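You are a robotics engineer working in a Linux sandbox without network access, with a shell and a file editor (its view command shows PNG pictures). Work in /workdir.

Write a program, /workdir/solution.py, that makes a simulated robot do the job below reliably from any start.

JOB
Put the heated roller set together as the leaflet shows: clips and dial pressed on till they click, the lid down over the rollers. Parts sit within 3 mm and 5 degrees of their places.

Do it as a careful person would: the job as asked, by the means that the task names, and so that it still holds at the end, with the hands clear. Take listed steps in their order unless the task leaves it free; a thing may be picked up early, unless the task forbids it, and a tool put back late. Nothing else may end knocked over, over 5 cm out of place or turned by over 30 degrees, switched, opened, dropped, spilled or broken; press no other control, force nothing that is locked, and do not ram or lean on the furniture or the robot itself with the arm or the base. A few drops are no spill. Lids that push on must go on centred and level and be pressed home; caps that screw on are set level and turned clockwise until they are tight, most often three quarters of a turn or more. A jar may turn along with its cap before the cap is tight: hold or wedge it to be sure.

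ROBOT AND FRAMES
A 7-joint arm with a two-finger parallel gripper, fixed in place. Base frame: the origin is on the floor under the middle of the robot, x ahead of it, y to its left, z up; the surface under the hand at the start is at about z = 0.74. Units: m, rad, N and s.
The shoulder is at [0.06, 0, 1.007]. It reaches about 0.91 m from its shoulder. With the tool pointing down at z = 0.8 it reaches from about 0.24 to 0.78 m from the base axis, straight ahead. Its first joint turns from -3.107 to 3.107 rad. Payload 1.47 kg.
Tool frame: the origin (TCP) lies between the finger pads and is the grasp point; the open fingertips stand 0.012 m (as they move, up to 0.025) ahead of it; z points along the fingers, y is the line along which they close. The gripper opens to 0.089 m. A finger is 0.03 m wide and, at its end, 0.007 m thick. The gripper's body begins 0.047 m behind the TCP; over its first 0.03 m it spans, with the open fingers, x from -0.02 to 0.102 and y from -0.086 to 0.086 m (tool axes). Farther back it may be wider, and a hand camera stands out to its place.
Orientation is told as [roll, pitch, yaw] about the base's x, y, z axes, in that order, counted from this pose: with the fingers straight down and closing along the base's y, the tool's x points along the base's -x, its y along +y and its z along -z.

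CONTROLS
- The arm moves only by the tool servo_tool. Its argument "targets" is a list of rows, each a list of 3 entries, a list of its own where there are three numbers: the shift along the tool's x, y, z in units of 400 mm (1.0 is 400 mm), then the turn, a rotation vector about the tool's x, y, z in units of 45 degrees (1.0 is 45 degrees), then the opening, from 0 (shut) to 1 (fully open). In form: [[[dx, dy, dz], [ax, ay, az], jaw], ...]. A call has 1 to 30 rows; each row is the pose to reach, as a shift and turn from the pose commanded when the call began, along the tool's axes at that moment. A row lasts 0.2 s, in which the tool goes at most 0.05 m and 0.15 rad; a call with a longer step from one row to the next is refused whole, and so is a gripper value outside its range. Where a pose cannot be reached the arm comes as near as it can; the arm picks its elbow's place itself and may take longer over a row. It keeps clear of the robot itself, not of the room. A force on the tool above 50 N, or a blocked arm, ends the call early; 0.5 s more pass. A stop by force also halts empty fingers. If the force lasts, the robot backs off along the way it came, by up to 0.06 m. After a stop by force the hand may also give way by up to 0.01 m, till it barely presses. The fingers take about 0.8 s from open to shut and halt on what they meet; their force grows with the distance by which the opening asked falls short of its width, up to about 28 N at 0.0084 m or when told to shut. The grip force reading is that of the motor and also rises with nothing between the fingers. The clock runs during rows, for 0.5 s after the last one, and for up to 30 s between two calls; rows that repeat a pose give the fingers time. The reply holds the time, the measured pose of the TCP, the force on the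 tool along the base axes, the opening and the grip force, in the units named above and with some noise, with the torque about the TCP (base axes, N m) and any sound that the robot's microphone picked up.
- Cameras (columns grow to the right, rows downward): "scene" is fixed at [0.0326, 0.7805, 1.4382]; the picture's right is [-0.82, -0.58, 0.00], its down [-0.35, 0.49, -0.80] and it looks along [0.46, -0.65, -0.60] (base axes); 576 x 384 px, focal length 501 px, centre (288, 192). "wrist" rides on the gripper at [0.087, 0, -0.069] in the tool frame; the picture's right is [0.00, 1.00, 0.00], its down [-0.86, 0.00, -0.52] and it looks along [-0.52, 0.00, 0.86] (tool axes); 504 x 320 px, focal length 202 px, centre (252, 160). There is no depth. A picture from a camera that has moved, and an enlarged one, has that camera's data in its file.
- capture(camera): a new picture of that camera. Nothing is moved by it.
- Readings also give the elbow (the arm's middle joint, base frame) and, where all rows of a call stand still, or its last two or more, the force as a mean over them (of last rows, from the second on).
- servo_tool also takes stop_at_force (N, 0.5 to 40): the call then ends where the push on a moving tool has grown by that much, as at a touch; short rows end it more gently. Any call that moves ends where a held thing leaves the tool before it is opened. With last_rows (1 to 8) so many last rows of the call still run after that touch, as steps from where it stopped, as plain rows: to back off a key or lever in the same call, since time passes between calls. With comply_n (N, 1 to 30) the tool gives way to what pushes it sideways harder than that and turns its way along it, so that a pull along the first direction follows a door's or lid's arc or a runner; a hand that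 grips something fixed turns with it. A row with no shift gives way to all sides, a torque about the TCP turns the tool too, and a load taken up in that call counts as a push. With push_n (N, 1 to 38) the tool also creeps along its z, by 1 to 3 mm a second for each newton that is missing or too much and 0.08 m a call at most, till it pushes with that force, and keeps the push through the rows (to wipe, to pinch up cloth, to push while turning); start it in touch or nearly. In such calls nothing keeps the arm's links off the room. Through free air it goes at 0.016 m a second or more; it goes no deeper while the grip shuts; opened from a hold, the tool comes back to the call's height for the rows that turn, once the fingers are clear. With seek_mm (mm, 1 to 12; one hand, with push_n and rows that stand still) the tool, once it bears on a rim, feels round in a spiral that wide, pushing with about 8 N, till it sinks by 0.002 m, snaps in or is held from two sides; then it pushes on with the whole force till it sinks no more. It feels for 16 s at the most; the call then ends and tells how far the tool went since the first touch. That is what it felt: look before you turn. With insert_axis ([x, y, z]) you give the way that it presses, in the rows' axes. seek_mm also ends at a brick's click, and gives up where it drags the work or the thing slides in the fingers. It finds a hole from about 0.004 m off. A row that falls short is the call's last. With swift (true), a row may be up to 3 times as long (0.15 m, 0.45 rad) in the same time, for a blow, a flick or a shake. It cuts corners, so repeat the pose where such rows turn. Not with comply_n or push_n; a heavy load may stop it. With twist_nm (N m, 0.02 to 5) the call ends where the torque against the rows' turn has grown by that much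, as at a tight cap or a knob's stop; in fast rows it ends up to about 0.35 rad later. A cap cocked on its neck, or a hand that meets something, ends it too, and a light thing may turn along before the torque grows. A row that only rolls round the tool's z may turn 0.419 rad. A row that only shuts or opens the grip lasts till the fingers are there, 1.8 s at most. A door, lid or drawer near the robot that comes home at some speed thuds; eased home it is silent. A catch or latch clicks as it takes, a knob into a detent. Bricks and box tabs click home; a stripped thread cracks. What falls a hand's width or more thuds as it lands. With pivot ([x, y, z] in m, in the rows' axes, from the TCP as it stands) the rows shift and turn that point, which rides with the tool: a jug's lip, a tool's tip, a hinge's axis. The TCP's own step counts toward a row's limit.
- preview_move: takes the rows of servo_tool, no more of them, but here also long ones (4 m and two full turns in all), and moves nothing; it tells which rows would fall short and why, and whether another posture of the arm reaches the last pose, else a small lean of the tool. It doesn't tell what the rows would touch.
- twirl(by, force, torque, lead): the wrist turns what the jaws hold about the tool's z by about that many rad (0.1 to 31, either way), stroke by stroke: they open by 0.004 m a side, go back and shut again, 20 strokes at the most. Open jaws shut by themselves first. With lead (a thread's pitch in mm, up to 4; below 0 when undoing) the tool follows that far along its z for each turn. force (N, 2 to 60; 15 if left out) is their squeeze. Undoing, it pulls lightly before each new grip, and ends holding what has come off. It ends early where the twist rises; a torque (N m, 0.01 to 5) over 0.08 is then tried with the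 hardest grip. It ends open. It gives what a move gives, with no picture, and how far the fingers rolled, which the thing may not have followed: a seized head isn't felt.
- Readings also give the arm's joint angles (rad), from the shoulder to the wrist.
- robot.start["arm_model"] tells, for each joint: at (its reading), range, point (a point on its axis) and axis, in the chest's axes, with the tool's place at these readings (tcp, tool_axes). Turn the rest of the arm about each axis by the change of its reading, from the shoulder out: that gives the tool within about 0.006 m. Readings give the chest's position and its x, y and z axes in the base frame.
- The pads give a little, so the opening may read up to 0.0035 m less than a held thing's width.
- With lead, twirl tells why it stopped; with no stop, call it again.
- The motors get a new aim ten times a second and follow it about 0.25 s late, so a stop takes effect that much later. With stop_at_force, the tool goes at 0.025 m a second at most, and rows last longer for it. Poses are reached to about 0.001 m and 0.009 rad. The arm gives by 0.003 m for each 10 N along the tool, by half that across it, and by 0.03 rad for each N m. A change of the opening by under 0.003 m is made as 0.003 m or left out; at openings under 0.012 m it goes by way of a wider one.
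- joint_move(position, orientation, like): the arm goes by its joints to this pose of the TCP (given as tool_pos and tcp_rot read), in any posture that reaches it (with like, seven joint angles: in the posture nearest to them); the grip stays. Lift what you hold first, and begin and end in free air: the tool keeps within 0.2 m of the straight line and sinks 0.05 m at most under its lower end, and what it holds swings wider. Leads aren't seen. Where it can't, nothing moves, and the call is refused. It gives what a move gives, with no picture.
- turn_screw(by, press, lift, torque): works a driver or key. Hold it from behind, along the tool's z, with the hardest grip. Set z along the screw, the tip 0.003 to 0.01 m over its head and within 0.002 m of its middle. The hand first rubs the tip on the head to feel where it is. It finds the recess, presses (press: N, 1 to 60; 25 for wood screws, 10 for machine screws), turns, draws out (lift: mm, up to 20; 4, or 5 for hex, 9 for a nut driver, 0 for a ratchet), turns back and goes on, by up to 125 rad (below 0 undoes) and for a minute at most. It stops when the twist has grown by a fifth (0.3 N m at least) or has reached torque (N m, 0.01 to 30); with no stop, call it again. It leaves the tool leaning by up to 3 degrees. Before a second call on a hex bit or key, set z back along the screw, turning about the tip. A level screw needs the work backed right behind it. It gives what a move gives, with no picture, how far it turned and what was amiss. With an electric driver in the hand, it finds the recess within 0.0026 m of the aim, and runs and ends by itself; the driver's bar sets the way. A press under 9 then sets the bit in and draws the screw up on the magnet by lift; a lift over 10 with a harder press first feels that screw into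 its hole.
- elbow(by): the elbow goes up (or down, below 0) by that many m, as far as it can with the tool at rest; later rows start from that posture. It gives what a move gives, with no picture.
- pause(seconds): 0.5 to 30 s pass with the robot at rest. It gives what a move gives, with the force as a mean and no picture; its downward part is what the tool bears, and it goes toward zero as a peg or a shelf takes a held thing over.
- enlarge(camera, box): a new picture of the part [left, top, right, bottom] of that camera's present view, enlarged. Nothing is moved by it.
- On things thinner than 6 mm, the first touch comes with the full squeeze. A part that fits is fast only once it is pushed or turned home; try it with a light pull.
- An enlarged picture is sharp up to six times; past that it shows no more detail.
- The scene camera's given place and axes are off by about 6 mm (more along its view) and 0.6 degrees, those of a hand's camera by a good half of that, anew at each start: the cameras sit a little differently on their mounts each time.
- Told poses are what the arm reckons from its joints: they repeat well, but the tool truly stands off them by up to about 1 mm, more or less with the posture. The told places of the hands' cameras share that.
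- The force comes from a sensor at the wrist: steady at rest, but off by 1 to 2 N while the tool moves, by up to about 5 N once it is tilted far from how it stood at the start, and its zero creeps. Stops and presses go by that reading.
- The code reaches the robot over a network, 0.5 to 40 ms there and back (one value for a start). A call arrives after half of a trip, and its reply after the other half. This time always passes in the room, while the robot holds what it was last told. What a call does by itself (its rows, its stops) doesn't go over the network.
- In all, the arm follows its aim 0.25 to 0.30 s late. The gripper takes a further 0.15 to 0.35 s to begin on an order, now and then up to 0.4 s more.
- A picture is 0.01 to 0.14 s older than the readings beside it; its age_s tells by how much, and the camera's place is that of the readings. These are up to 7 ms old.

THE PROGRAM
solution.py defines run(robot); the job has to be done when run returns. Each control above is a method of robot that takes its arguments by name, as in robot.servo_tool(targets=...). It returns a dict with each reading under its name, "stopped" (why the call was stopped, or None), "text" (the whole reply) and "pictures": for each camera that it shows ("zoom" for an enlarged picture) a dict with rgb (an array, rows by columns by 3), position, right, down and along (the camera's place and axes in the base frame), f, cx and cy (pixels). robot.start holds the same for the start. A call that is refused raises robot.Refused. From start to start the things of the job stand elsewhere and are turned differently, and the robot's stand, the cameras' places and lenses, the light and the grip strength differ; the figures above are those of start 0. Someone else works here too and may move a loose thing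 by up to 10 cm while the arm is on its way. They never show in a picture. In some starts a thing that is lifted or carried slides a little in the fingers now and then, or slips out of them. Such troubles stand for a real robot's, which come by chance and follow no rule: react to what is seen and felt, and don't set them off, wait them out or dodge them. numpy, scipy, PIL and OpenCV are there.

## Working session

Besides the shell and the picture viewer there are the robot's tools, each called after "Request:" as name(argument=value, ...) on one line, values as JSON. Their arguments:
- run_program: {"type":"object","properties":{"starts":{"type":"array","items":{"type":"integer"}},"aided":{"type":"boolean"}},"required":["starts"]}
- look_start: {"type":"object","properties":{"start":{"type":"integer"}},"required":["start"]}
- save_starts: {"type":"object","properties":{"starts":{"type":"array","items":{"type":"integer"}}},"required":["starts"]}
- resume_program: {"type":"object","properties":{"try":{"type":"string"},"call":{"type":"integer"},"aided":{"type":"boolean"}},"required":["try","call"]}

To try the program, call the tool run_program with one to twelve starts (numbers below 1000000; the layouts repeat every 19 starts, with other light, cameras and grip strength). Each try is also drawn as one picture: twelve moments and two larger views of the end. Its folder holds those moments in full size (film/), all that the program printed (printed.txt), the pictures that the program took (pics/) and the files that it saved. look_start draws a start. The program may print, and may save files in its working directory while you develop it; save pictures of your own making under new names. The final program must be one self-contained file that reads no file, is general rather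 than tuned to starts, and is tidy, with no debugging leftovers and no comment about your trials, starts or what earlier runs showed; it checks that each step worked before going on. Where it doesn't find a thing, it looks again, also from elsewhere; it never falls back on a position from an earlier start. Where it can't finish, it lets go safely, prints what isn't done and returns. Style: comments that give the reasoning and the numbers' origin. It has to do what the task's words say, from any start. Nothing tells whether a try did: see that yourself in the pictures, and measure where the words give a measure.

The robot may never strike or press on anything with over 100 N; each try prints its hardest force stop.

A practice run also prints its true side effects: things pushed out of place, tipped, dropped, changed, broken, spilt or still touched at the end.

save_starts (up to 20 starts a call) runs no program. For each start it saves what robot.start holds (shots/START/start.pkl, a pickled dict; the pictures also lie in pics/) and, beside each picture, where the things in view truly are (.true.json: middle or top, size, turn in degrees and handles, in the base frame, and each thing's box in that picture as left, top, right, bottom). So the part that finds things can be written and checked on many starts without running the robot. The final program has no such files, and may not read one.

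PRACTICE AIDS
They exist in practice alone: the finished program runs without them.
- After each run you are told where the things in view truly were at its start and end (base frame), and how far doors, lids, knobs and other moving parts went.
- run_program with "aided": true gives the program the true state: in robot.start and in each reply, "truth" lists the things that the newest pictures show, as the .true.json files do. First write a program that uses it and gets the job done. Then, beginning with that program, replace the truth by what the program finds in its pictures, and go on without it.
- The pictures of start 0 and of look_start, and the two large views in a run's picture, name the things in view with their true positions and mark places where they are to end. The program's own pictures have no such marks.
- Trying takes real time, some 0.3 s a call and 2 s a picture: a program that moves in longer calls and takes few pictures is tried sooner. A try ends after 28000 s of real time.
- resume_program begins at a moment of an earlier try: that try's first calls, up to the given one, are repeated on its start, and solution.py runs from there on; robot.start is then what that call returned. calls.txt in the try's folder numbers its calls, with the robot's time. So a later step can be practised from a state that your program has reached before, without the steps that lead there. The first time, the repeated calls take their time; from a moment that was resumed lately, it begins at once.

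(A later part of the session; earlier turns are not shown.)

```bash
cd /workdir; sed -n '1,/^def lid_guesses/p' src/50_find.py; sed -n '/^def find_dial/,/^def attitudes/p;/^class PartSearch/,$p' src/50_find.py; cat src/*.py | awk '{ if (length($0)>120) n++; if (length($0)>130) m++; if (length($0)>x) x=length($0) } END {print n, m, x}'; python3 -m pyflakes --version; python3 -m pycodestyle --version
```

```text
# ---------------------------------------------------------------- finding things

WORKSPACE = ((0.22, -0.72), (0.98, 0.68))       # all that the arm can reach of the table, and a rim


def peaks(score, grid, apart, count):
    """The highest scores, some way apart, with their grid points."""
    score = score.copy()
    for _ in range(count):
        at = np.unravel_index(score.argmax(), score.shape)
        yield score[at], grid[at]
        score[np.linalg.norm((grid - grid[at])[..., :2], axis=-1) < apart] = -np.inf


def find_warmer(views, table, kind, last_seen):
    """The warmer is a light plate in a dark frame: slide that pattern over the table, at every yaw. Rollers darken
    the plate, so several places are tried, and the edges decide."""
    step = 0.004
    grid = level_grid(*WORKSPACE, step, table + DECK + 0.004)
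    total, count = np.zeros(grid.shape[:2], np.float32), np.zeros(grid.shape[:2], np.float32)
    for view in views:
        grey = np.log(cv2.blur(view.smooth.max(-1), (3, 3)) + 10)
        pixels = view.project(grid)
        seen = view.sees(pixels)
        total += seen * np.clip(sample(grey, pixels) - np.median(grey[view.open]), -0.7, 0.15)
        count += seen
    plan = np.pad(total / np.maximum(count, 1), 45)
    local, yaws, scores = level_grid((-0.18, -0.18), (0.181, 0.181), step, 0.01), rad(np.arange(0, 360, 4)), []
    for yaw in yaws:
        points = local @ yawed(yaw)
        plate = box_distance(points, *PLATE_BOX) < -0.003
        frame = (box_distance(points, *BODY) < 0) & (box_distance(points, *PLATE_BOX) > 0)
        scores.append(cv2.matchTemplate(plan, (plate / plate.sum() - frame / frame.sum()).astype(np.float32), cv2.TM_CCORR))
    grid[..., 2] = yaws[np.argmax(scores, 0)]
    guesses = [Pose((x, y, table), yawed(yaw)) for _, (x, y, yaw) in peaks(np.max(scores, 0), grid, 0.05, 12)]
    found = [fit(Thing(kind, pose), views, (0.01, 0.01, 0.001, 1e-4, 1e-4, 0.1), (0.008, 0.005, 0.003, 0.002))
             for pose in guesses + [last_seen] * bool(last_seen)]
    return max((warmer for warmer in found if warmer.quality > 0.3), key=lambda warmer: warmer.support, default=None)


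def plate_white(views, warmer):
    """The plate's colour, which is white in truth: it tells the cast of the light and the camera."""
    points = warmer(level_grid((-0.1, -0.01), (0.1, 0.01), 0.004, PLATE).reshape(-1, 3))
    return np.median(np.vstack([sample(v.chroma, v.project(points))[v.sees(v.project(points))] for v in views]), axis=0)


def find_dots(view, warmer):
    """Centres of the white dots round the spindle, as (index, pixel) pairs; the guess may be 24 mm off."""
    step = 0.0002
    grid = level_grid(SPINDLE - 0.045, SPINDLE + 0.045, step, DOTS[0, 2])
    pixels = view.project(warmer.pose(grid))
    plan = cv2.GaussianBlur(sample(view.smooth.mean(-1), pixels), (0, 0), 1.5)
    relief = cv2.morphologyEx(plan, cv2.MORPH_TOPHAT, cv2.getStructuringElement(cv2.MORPH_ELLIPSE, (21, 21)))
    relief *= grow(~view.sees(pixels), 10) == 0
    cells = np.round((DOTS - grid[0, 0])[:, :2] / step).astype(int)
    at_dots = np.array([relief[i - 120:i + 121, j - 120:j + 121] for i, j in cells])
    score = np.sqrt(at_dots).sum(0) + 3 * np.sqrt(np.sort(at_dots, 0)[2])       # many faint ones beat one glint
    shift = np.array(np.unravel_index(score.argmax(), score.shape)) - 120
    pairs = []
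    for k, (i, j) in enumerate(cells + shift):
        window = np.s_[i - 11:i + 12, j - 11:j + 12]
        weight = np.maximum(relief[window] - 0.5 * relief[window].max(), 0)
        if relief[window].max() > 25 and weight.sum() - weight[1:-1, 1:-1].sum() < 0.02 * weight.sum():
            pairs.append((k, np.tensordot(weight, pixels[window], 2) / weight.sum()))
    return pairs if len(pairs) >= 4 else []


def dot_poses(arm, warmer, count=7):
    """Tool poses for looking at the dots, each chosen for what it adds to the knowledge of the camera's mount."""
    spindle = warmer.pose(SPINDLE)
    bearing = np.arctan2(spindle[1], spindle[0])
    options = []
    for twist, lean, x, y, distance in itertools.product(range(-120, 121, 40), (0, 15, 30, 45), (-0.8, 0, 0.8),
                                                         (-0.55, -0.1), (0.22, 0.27, 0.33)):
        R = tool_axes(bearing, rad(lean)) @ yawed(rad(twist))
        ray = unit(np.array([x, y, 1]))
        tool = Pose(spindle - R @ CAMERA(ray * distance), R)
        camera, hand = tool @ CAMERA, hand_at(tool, 0.02)
        steep = (camera.R @ ray)[2] < -np.cos(rad(36))          # flatter, and the posts hide the dots
        free = hand[:, 2].min() > arm.table + HEADROOM and hand[:, 0].max() < warmer.pose.p[0] + 0.17
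        if steep and free and arm.kin.reaches(tool):
            # How a shift and a turn of the camera, and a shift of the dots, change where it sees them.
            J = np.hstack([np.eye(3), np.cross(ray * distance, np.eye(3)), camera.R.T])
            options.append((tool, J.T @ (np.eye(3) - 0.8 * np.outer(ray, ray)) @ J / 0.0004 ** 2))
    known, chosen = np.diag(1 / np.repeat((0.004, 0.007, 0.01), 3) ** 2), []
    while options and len(chosen) < count:
        tool, gain = options.pop(int(np.argmax([np.linalg.slogdet(known + gain)[1] for _, gain in options])))
        q = arm.kin.solve(tool)
        if q is not None:
            known = known + gain
            chosen.append((q[6], tool))
    return [tool for _, tool in sorted(chosen, key=lambda c: c[0])]


def calibrate(sightings, warmer):
    """The camera's true mount and the warmer's pose that fit the dots in all views, and the worst view's miss in m."""
    def unpack(x):
        return Pose(x[:3], turn(x[3:6])), Pose(warmer.pose.p + x[6:9], yawed(warmer.pose.yaw + x[9]))

    def misses(x):
        mount, pose = unpack(x)
        for view, pairs in sightings:
            d = (view.told @ mount).local(pose(DOTS[[k for k, _ in pairs]]))
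            yield d[:, :2] - (np.array([p for _, p in pairs]) - view.centre) / view.f * d[:, 2:]

    def weighed(x):
        """The dots of a view share the arm's error of some 0.4 mm; the mount is told to 4 mm and 0.007 rad."""
        rows = [np.r_[m.mean(0) / 0.0004, (m - m.mean(0)).ravel() / 0.00015] for m in misses(x)]
        return np.concatenate(rows + [x[:3] / 0.004, x[3:6] / 0.007])

    x = least_squares(weighed, np.zeros(10), x_scale=0.001, loss="soft_l1", f_scale=2).x
    return *unpack(x), max(np.linalg.norm(m.mean(0)) for m in misses(x))


class Ground:
    """Where the table is bare, and how high a thing stands. Wood is yellower than boards, leaflet or floor: red
    less blue is 0.2 to 0.5 on it, as the light falls, and some 0.2 less on a board beside it."""
    STEP = 0.004

    def __init__(self, views, white, table):
        self.grid = level_grid(*WORKSPACE, self.STEP, table)
        yellow = []
        for view in views:
            pixels = view.project(self.grid + BOARD * UP)
            red, blue = np.moveaxis(sample(cv2.blur(view.chroma, (3, 3)), pixels) - white, -1, 0)
            yellow.append(np.ma.array(red - blue, mask=~view.sees(pixels) | (red + 0.6 * blue > 0.11)))
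        yellow, outside = np.ma.array(yellow).max(0).filled(0), 1       # the most: tall things hide wood from some views
        for half in BOARD_HALVES:
            outside = np.minimum(outside, self.board(np.where(outside > 0.004, yellow, 1), half))
        self.bare = (yellow > 0.19) & (outside > 0)
        self.floors = table + BOARD * (outside < 0)
        self.tops = np.where(np.abs(outside + 0.002) < 0.006, table + BOARD + RIM, self.floors)
        self.ends = self.grid[0, self.bare.sum(0) > 15, 1][[0, -1]]
        self.front = self.grid[self.bare.sum(1) > 15, 0, 0][0]
        self.heap_tops, self.heap_gaps = np.zeros_like(self.tops), np.ones_like(self.tops)

    def board(self, yellow, half):
        """Find the rectangle with a step in colour along its sides and no wood in it; return each cell's distance
        from it. On a log scale the step counts as much in the shade as in the light."""
        local = level_grid((-0.22, -0.22), (0.221, 0.221), self.STEP, 0)
        plan = np.pad(np.log(np.clip(yellow, 0.1, 0.5), dtype=np.float32), len(local) // 2, "edge")
        box, found = ((-half[0], -half[1], -1), (*half, 1)), []
        for yaw in rad(np.arange(-30, 31)):
            across = box_distance(local @ yawed(yaw), *box) / 0.005
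            step, inside = across * np.exp(-across ** 2), across < 0
            pattern = step / np.abs(step).sum() - 0.15 * inside / inside.sum()
            score = cv2.matchTemplate(plan, pattern.astype(np.float32), cv2.TM_CCORR)
            at = np.unravel_index(score.argmax(), score.shape)
            found.append((score[at], Pose(self.grid[at], yawed(yaw))))
        return box_distance(max(found, key=lambda f: f[0])[1].local(self.grid), *box)

    def cells(self, points):
        cells = np.round((points[..., :2] - WORKSPACE[0]) / self.STEP).astype(int)
        return tuple(np.clip(cells[..., k], 0, self.bare.shape[k] - 1) for k in (0, 1))

    def floor(self, points):
        return self.floors[self.cells(points)]

    def top(self, points):
        return self.tops[self.cells(points)]

    def exposure(self, points):
        """How far they lie within 0.2 m of the front edge, which is as far as a dropped part tumbles."""
        return np.maximum(self.front + 0.2 - points[..., 0], 0)

    def add_heap(self, tops):
        """Something that is no part stands so high in each cell; 0 where there is nothing."""
        outside, inside = (cv2.distanceTransform(mask.astype(np.uint8), cv2.DIST_L2, 5) for mask in (tops == 0, tops > 0))
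        self.heap_gaps = np.minimum(self.heap_gaps, (outside - inside) * self.STEP)
        self.heap_tops = np.maximum(self.heap_tops, cv2.dilate(tops, np.ones((9, 9))))

    def heap_distance(self, points):
        cells = self.cells(points)
        return np.maximum(self.heap_gaps[cells], points[..., 2] - self.heap_tops[cells])


def lid_guesses(views, area, floor, turns):
def find_dial(views, white, floors):
    """The pointer is a short, dark red stroke on white; the dial's middle lies 7 mm from it, toward one end."""
    guesses = []
    for view in views:
        green = view.smooth[..., 1]
        around = cv2.morphologyEx(green, cv2.MORPH_CLOSE, np.ones((7, 7)))
        strokes = blobs((green < 0.88 * around) & (around > np.median(green[view.open])) & view.open)
        for pixels, floor in itertools.product([p for p in strokes if 5 <= len(p) <= 100], floors):
            points = view.onto(pixels, floor + DIAL.height)
            middle = points.mean(0)
            _, sizes, axes = np.linalg.svd((points - middle) / np.sqrt(len(points)), full_matrices=False)
            beside = sample(view.chroma, view.project(middle + 0.004 * np.outer((-1, 1), axes[1])))
            red = view.chroma[pixels[:, 1], pixels[:, 0], 0].mean() - beside[:, 0].mean()
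            if 0.0014 < sizes[0] < 0.004 and sizes[1] < 0.0013 and np.abs(beside - white).max() < 0.12 and red > 0.05:
                guesses += [Thing(DIAL, Pose(middle - 0.007 * way - DIAL.height * UP, yawed(np.arctan2(-way[0], way[1]))))
                            for way in (axes[0], -axes[0])]
    found = [point_dial(fit(guess, views, (0.004, 0.004, 0.003, 0.05, 0.05, 0.1), (0.003, 0.002, 0.0015, 0.001)), views)
             for guess in guesses]
    return max((dial for dial in found if dial.quality > 0.42), key=lambda dial: dial.quality, default=None)


def find_fallen_dial(views, white, known, floor, area):
    """On its side or its head the dial is just a spot less yellow than the wood or board round it, and neither
    pink nor purple, which all views put at one place."""
    step = 0.002
    grid = level_grid(*WORKSPACE, step, 0)
    grid[..., 2] = floor(grid)
    spots = np.full(grid.shape[:2], np.inf)
    for view in views:
        pixels = view.project(grid + 0.014 * UP)
        red, blue = np.moveaxis(cv2.blur(sample(view.chroma, pixels) - white, (5, 5)), -1, 0)
        plain = grow(red + 0.6 * blue > 0.12, 2) == 0
        spot = plain * cv2.morphologyEx(np.where(plain, blue - red, 1), cv2.MORPH_TOPHAT, np.ones((23, 23)))
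        spots = np.where(grow(~view.sees(pixels), 3), spots, np.minimum(spots, spot))
    spots[np.isinf(spots) | np.any([thing.distance(grid + 0.014 * UP) < 0.008 for thing in known], 0)] = 0
    spots *= ((grid[..., :2] > area[0]) & (grid[..., :2] < area[1])).all(-1)
    found = []
    for _, spot in peaks(cv2.GaussianBlur(spots, (0, 0), 0.005 / step), grid, 0.03, 12):
        for pose in attitudes(DIAL, 30, [0]):
            dial = Thing(DIAL, pose.shifted(spot))
            dial = point_dial(fit(dial, views, reaches=(0.005, 0.003, 0.002), **leeway(dial, 0.004, 0.2)), views)
            found.append(point_dial(fit(dial, views, reaches=(0.0015, 0.001), **leeway(dial, 0.002, 0.1)), views))
    return max((dial for dial in found if dial.quality > 0.55), key=lambda dial: dial.quality, default=None)


def find_roller(view, white, roller):
    """A roller seen from straight above, at most some millimetres from its supposed place; or None."""
    masks = [colour_masks(view, white)[roller.kind.colour]]
    seen = fit(roller, [view], (0.004, 0.004, 1e-4, 1e-4, 1e-4, 1e-4), (0.005, 0.003, 0.001, 0.0005, 0.0003), masks=masks)
    return seen if seen.quality > 0.55 and sample(masks[0] * 1.0, view.project(seen.pose(seen.kind.crown))).mean() > 0.5 else None


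def find_gap(view, white, clip):
    """From straight above, a clip shows as a band 1.7 mm wide round its roller, tinted by 0.07 at least where it
    shines; the edges of its two lips then give the angle to within a degree. Returns by what angle the gap is
    turned from the clip's supposed pose, or None for a bare roller."""
    def band(image, angles, radii):
        rays = np.c_[np.sin(angles), -np.cos(angles), np.zeros(len(angles))]
        points = rays[:, None] * (clip.kind.radius + np.linspace(*radii, 7)[:, None]) + clip.kind.height * UP
        return np.median(sample(image, view.project(clip.pose(points))), axis=1)

    angles, tint, wall = rad(np.arange(-180, 180, 1.0)), colour_masks(view, white)["tint"], (-0.0011, -0.0002)
    tinted = np.clip((band(tint, angles, wall) - np.median(band(tint, angles, (0.002, 0.003)))) / 0.06, 0, 1)
    gaps = np.abs(wrap(angles - angles[:, None])) < HALF_GAP
    scores = np.array([tinted[~gap].mean() - tinted[gap].mean() for gap in gaps])
    if scores.max() < 0.4:
        return None
    lips = []
    for side in (-1, 1):
        near = angles[scores.argmax()] + side * HALF_GAP + rad(np.arange(-8, 8.1, 0.25))
        profile = band(view.smooth, near, wall)
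        lips.append(near[2 + contrast(profile[4:] - profile[:-4]).argmax()])
    return wrap(np.mean(lips))


def attitudes(kind, step, rolls=range(0, 360, 30), tilts=(90,)):
class PartSearch:
    """Explains the pink or purple pixels of some views, part by part. A pixel votes 1 for an unexplained thing of
    that colour along its ray, -1 against, and 0 where one might be hidden. The warmer hides only what lies beside
    it, so there are two layers of votes: 0 for things beside the warmer, 1 for things on it."""

    def __init__(self, views, white, colour, warmer, known, floor):
        self.views, self.grid = views, level_grid(*WORKSPACE, Ground.STEP, 0)
        self.grid[..., 2] = floor(self.grid)
        self.layers = (self.grid[..., 2] > warmer.pose.p[2] + DECK / 2).astype(int)
        self.masks, self.votes, self.taken = [], [], [warmer]
        for view in views:
            masks = colour_masks(view, white)
            own, unsure = masks[colour], ~view.open | masks["purple" if colour == "pink" else "pink"]
            for thing in known:
                if thing.kind is LID:           # tinted much like a pale clip
                    behind = grow(silhouette(thing, view), 3) > 0
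                    own, unsure = own & ~(behind & (masks["tint"] < 0.33)), unsure | behind
            self.masks.append(own)
            self.votes.append(np.array([np.where(own, 1, hidden - 1.0) for hidden in (unsure | silhouette(warmer, view), unsure)], np.float32))
        for thing in known:
            if thing.kind.colour:
                self.explain(thing)

    def explain(self, thing):
        for view, layers in zip(self.views, self.votes):
            layers[(grow(silhouette(thing, view), 0.0015 * view.scale(thing.middle)) > 0) & (layers > 0)] = 0
            for votes in layers if isinstance(thing.kind, Roller) else ():
                fill(votes, view.project(thing.pose(ring(thing.kind.radius, thing.kind.height))), 0)
        self.taken.append(thing)

    def matter(self, height):
        """Where, so high over the floor, something unexplained of this colour is: some view says so, none says otherwise."""
        pixels = [view.project(self.grid + height * UP) for view in self.views]
        votes = np.array([np.choose(self.layers, [sample(votes, where, cv2.INTER_NEAREST) for votes in layers])
                          for where, layers in zip(pixels, self.votes)])
        return (votes > 0).any(0) & (votes >= 0).all(0)

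    def agreement(self, thing, layer):
        """Share of the silhouette that has the colour, and share that no other part has explained yet."""
        votes = np.concatenate([v[layer][silhouette(thing, view) > 0] for view, v in zip(self.views, self.votes)])
        return (votes > 0).sum() / max((votes != 0).sum(), 1), (votes > 0).sum() / max(len(votes), 1)

    def guesses(self, spot, layer, kinds, anyhow):
        """The best pose near the spot for each way of resting: colour inside the silhouette, none just outside."""
        offsets = np.stack([level_grid((-0.03, -0.03), (0.031, 0.031), 0.002, z) for z in (np.arange(-5, 6) * 0.004 if anyhow else [0])])
        centre, windows = spot + 0.02 * UP, []
        for view, votes in zip(self.views, self.votes):
            scale, middle = view.scale(centre), view.project(centre)
            if view.inside(middle, -0.02 * scale):
                half = int(0.05 * scale)
                corner = np.round(middle).astype(int) - half
                patch = sample(votes[layer], np.dstack(np.meshgrid(*[np.arange(c - half, c + 3 * half + 1) for c in corner])), cv2.INTER_NEAREST)
                windows.append((view, scale, corner, np.array([2 * half + 1] * 2), patch, view.project(centre + offsets) - middle + half))
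        found = []
        for kind in kinds:
            for pose in attitudes(kind, 20, tilts=(25, 50, 70, 90)) if anyhow else attitudes(kind, 15):
                thing, score = Thing(kind, pose.shifted(spot)), np.zeros(offsets.shape[:-1])
                for view, scale, corner, size, patch, shifts in windows:
                    inside = silhouette(thing, view, corner, size)
                    pattern = (2.0 * inside - grow(inside, 0.003 * scale)).astype(np.float32)
                    score += sample(cv2.matchTemplate(patch, pattern, cv2.TM_CCORR), shifts) / scale ** 2
                at = np.unravel_index(score.argmax(), score.shape)
                found.append((score[at], Thing(kind, thing.pose.shifted(offsets[at]))))
        return [thing for _, thing in sorted(found, key=lambda f: -f[0])]

    def part_at(self, spot, layer, kinds, anyhow):
        tried, best, best_score = [], None, 0
        near = [thing for thing in self.taken if thing.distance(spot) < 0.08]
        for guess in self.guesses(spot, layer, kinds, anyhow):
            if any(t.kind is guess.kind and np.linalg.norm(t.middle - guess.middle) < 0.008
                   and np.linalg.norm(turn_of(t.pose.R.T @ guess.pose.R)) < rad(25) for t in tried):
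                continue
            tried.append(guess)
            freedom = dict(spread=(0.01, 0.01, 0.01, 0.3, 0.3, 0.3), others=near) if anyhow else leeway(guess, 0.01, 0.3)
            thing = fit(guess, self.views, reaches=(0.006, 0.004, 0.003, 0.0015, 0.001), masks=self.masks, **freedom)
            coloured, fresh = self.agreement(thing, layer)
            score = thing.quality * coloured ** 2 * thing.support ** 0.25      # a pose that hides its edges fits easily
            if coloured > 0.8 and fresh > 0.25 and thing.quality > 0.4 and score > best_score:
                best, best_score = thing, score
            if len(tried) == (20 if anyhow else 6):
                break
        return best

    def run(self, kinds, anyhow=0):
        """The parts that rest on the floor; or up to so many that may lean or be wedged anyhow, and half hidden."""
        heights = np.arange(0.008, 0.11, 0.008) if anyhow else np.array([0.012, 0.024])
        parts, done, step = [], np.zeros(self.grid.shape[:2], bool), Ground.STEP
        for _ in range(3 + anyhow if anyhow else 30):
            levels = np.array([self.matter(z) for z in heights], np.float32)
            depth = cv2.distanceTransform(levels.any(0).astype(np.uint8), cv2.DIST_L2, 5) * step
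            done |= grow(depth > 0.045, 0.075 / step) > 0     # far wider than any huddle of parts
            dense = cv2.GaussianBlur(levels.sum(0) / 3 if anyhow else levels.max(0), (0, 0), 0.008 / step) * ~done
            at = np.unravel_index(dense.argmax(), dense.shape)
            if dense[at] < 0.33 or 0 < anyhow == len(parts):
                break
            amount = levels[:, np.linalg.norm(self.grid - self.grid[at], axis=-1) < 0.02].sum(1)
            spot = self.grid[at] + (heights @ amount / amount.sum() - 0.018 if anyhow else 0) * UP
            part = self.part_at(spot, self.layers[at], kinds, anyhow)
            if part:
                parts.append(part)
                self.explain(part)
            else:
                done |= np.linalg.norm(self.grid - self.grid[at], axis=-1) < 0.03
        return parts

    def rest(self):
        """The height over each cell of whatever else has this colour: the cloth, mostly."""
        levels = [self.matter(z) for z in np.arange(0.006, 0.1, 0.008)]
        solid = cv2.morphologyEx(levels[0].astype(np.uint8), cv2.MORPH_OPEN, np.ones((3, 3)))
        return solid * (self.grid[..., 2] + 0.006 + 0.008 * np.sum(levels, 0))
44 12 145
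python3.13: No module named pyflakes
python3.13: No module named pycodestyle
```

```bash
cd /workdir; awk 'length($0)>120 {print FILENAME":"FNR":"length($0)":"$0}' src/*.py | sed 's#src/##'
```

```text
20_arm.py:83:126:        self.clicked = False                    # set by a click; cleared by the pop of a catch that lets go, or by the caller
20_arm.py:159:124:            points = np.vstack([points, tool(self.held.corners()), tool((0, 0, -0.26)) + 0.08 * BALL])      # with the wrist
25_things.py:211:121:            post = Kind("post", [(r, PLATE, POST_TOP - 0.002), (r - 0.002, PLATE, POST_TOP)], [arc(r - 0.002, POST_TOP)])
25_things.py:313:129:    points = np.array(list(itertools.product(*[np.linspace(a, b, int(np.ceil((b - a) / step)) + 1) for a, b in zip(low, high)])))
25_things.py:323:127:    return np.vstack([skin(box, 0.007) for box in finger_boxes(millimetres / 1000)] + [skin(box, 0.016) for box in BODY_BOXES])
30_view.py:17:124:    cv2.fillConvexPoly(mask, cv2.convexHull(np.round(np.clip(pixels, -20000, 20000) * 16).astype(np.int32)), value, shift=4)
50_find.py:35:124:        scores.append(cv2.matchTemplate(plan, (plate / plate.sum() - frame / frame.sum()).astype(np.float32), cv2.TM_CCORR))
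50_find.py:129:121:        yellow, outside = np.ma.array(yellow).max(0).filled(0), 1       # the most: tall things hide wood from some views
50_find.py:170:122:        outside, inside = (cv2.distanceTransform(mask.astype(np.uint8), cv2.DIST_L2, 5) for mask in (tops == 0, tops > 0))
50_find.py:198:133:    return [max((Thing(LID, Pose(spot, R) @ knob.inv()) for R in turns), key=edginess) for _, spot in peaks(darkness, grid, 0.04, 4)]
50_find.py:219:129:    found = [guess for height in np.arange(0.02, 0.11, 0.015) for guess in lid_guesses(views, area, warmer.p[2] + height, turns)]
50_find.py:261:122:                guesses += [Thing(DIAL, Pose(middle - 0.007 * way - DIAL.height * UP, yawed(np.arctan2(-way[0], way[1]))))
50_find.py:295:122:    seen = fit(roller, [view], (0.004, 0.004, 1e-4, 1e-4, 1e-4, 1e-4), (0.005, 0.003, 0.001, 0.0005, 0.0003), masks=masks)
50_find.py:296:130:    return seen if seen.quality > 0.55 and sample(masks[0] * 1.0, view.project(seen.pose(seen.kind.crown))).mean() > 0.5 else None
50_find.py:324:132:    A clip lies as an arch (roll 0) or on its back (180), or in between if propped; the flange props a lying roller by 3 degrees."""
50_find.py:369:143:            self.votes.append(np.array([np.where(own, 1, hidden - 1.0) for hidden in (unsure | silhouette(warmer, view), unsure)], np.float32))
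50_find.py:382:125:        """Where, so high over the floor, something unexplained of this colour is: some view says so, none says otherwise."""
50_find.py:395:137:        offsets = np.stack([level_grid((-0.03, -0.03), (0.031, 0.031), 0.002, z) for z in (np.arange(-5, 6) * 0.004 if anyhow else [0])])
50_find.py:402:145:                patch = sample(votes[layer], np.dstack(np.meshgrid(*[np.arange(c - half, c + 3 * half + 1) for c in corner])), cv2.INTER_NEAREST)
50_find.py:403:138:                windows.append((view, scale, corner, np.array([2 * half + 1] * 2), patch, view.project(centre + offsets) - middle + half))
50_find.py:424:121:            freedom = dict(spread=(0.01, 0.01, 0.01, 0.3, 0.3, 0.3), others=near) if anyhow else leeway(guess, 0.01, 0.3)
60_scene.py:9:123:ELSEWHERE = [(0.58, -0.42, 30), (0.74, -0.16, 32), (0.74, 0.16, 32), (0.58, 0.42, 30), (0.40, 0.16, 15), (0.40, -0.16, 15)]
60_scene.py:68:135:        seen = fit(Thing(self.assembly(), self.warmer), [view], (0.004, 0.004, 0.0005, 1e-4, 1e-4, 0.03), (0.005, 0.003, 0.002, 0.001))
60_scene.py:105:130:            if old.kind.name == part.kind.name and np.linalg.norm(old.middle - part.middle) < 0.006 and old.kind is not part.kind:
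60_scene.py:106:129:                part.pose = max((part.pose @ twin for twin in part.kind.twins), key=lambda pose: pose.R[:, 2] @ old.pose.R[:, 2])
60_scene.py:137:131:            search = PartSearch(views, self.white, colour, Thing(BARE_WARMER, self.warmer), self.loose + self.seated(), self.floor)
60_scene.py:174:124:                    self.loose = [part for part in self.loose if np.linalg.norm(part.middle - clip.middle) > 0.012] + [clip]
60_scene.py:182:124:        fixed = min((max(self.far, spare[0]) + 0.025 + 0.5 * (z - self.arm.table) - x).min(), y.min() - self.ground.ends[0],
60_scene.py:217:124:        room = cv2.distanceTransform(np.pad(self.ground.bare, 1).astype(np.uint8), cv2.DIST_L2, 5)[1:-1, 1:-1] * Ground.STEP
60_scene.py:221:132:        handy = np.minimum(room, 0.09) - 0.3 * (np.abs(reach - 0.5) + self.ground.exposure(grid)) - 0.1 * np.abs(grid[..., 1] + 0.1)
60_scene.py:222:123:        return [spot for score, spot in peaks(np.where(room > 0.045, handy, -np.inf), grid, 0.12, 3) if np.isfinite(score)]
70_plan.py:8:129:ROOM = ((0.004, 0), (0.0015, 0), (0.001, 0.006))                    # gap kept round the hand; how far loose parts may be brushed
70_plan.py:132:124:                    best = min(best, Move(totals[k] + tight, part, grasp, opening, goals[k], release), key=lambda m: m.cost)
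70_plan.py:138:128:        things = [Thing(kind, pose.shifted(spot)) for spot in self.scene.free_spots() for pose in attitudes(kind, 45, (0, 180))]
70_plan.py:140:137:        return [Goal(move.part.pose, None, move.cost + 0.7 + 5 * self.scene.ground.exposure(move.part.middle)) for move in moves if move]
70_plan.py:147:121:            goals = {part.kind: [Goal(self.scene.warmer @ seat.pose, seat, 0) for seat in seats if seat.takes(part.kind)]
70_plan.py:164:139:            goals = [Goal(Pose(spot, yawed(a)) @ resting, None, 0) for spot in self.scene.free_spots() for a in rad(np.arange(0, 360, 45))]
80_job.py:25:123:                thing = fit(guess, [view], reaches=reaches, others=others, masks=masks, expected=guesses[0].pose, **leeway)
80_job.py:33:124:                          (0.003, 0.002, 0.0015, 0.001, 0.0006), others) for roll in rad(np.arange(least, 361 - least, 20))]
80_job.py:112:122:        stays, follows = (fit(Thing(roller.kind, roller.pose.raised(by)), [view], (0.002, 0.002, 0.003, 0.03, 0.03, 1e-4),
80_job.py:113:123:                              (0.003, 0.002, 0.001), [Thing(arm.held.kind, arm.pose @ arm.held.pose)]) for by in (0, lift))
80_job.py:126:134:            if isinstance(roller.kind, Roller) and np.linalg.norm(roller.middle - part.middle) < 0.01 and self.roller_follows(roller):
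80_job.py:236:122:        force = arm.push(tool, 22) if seat.clicks and arm.pose.p[2] < tool.p[2] + 0.004 else 0     # let go, it drops down
80_job.py:275:123:        """A lid that has fallen on the warmer may have turned clips, and is in the way: it goes back to where it stood."""
```

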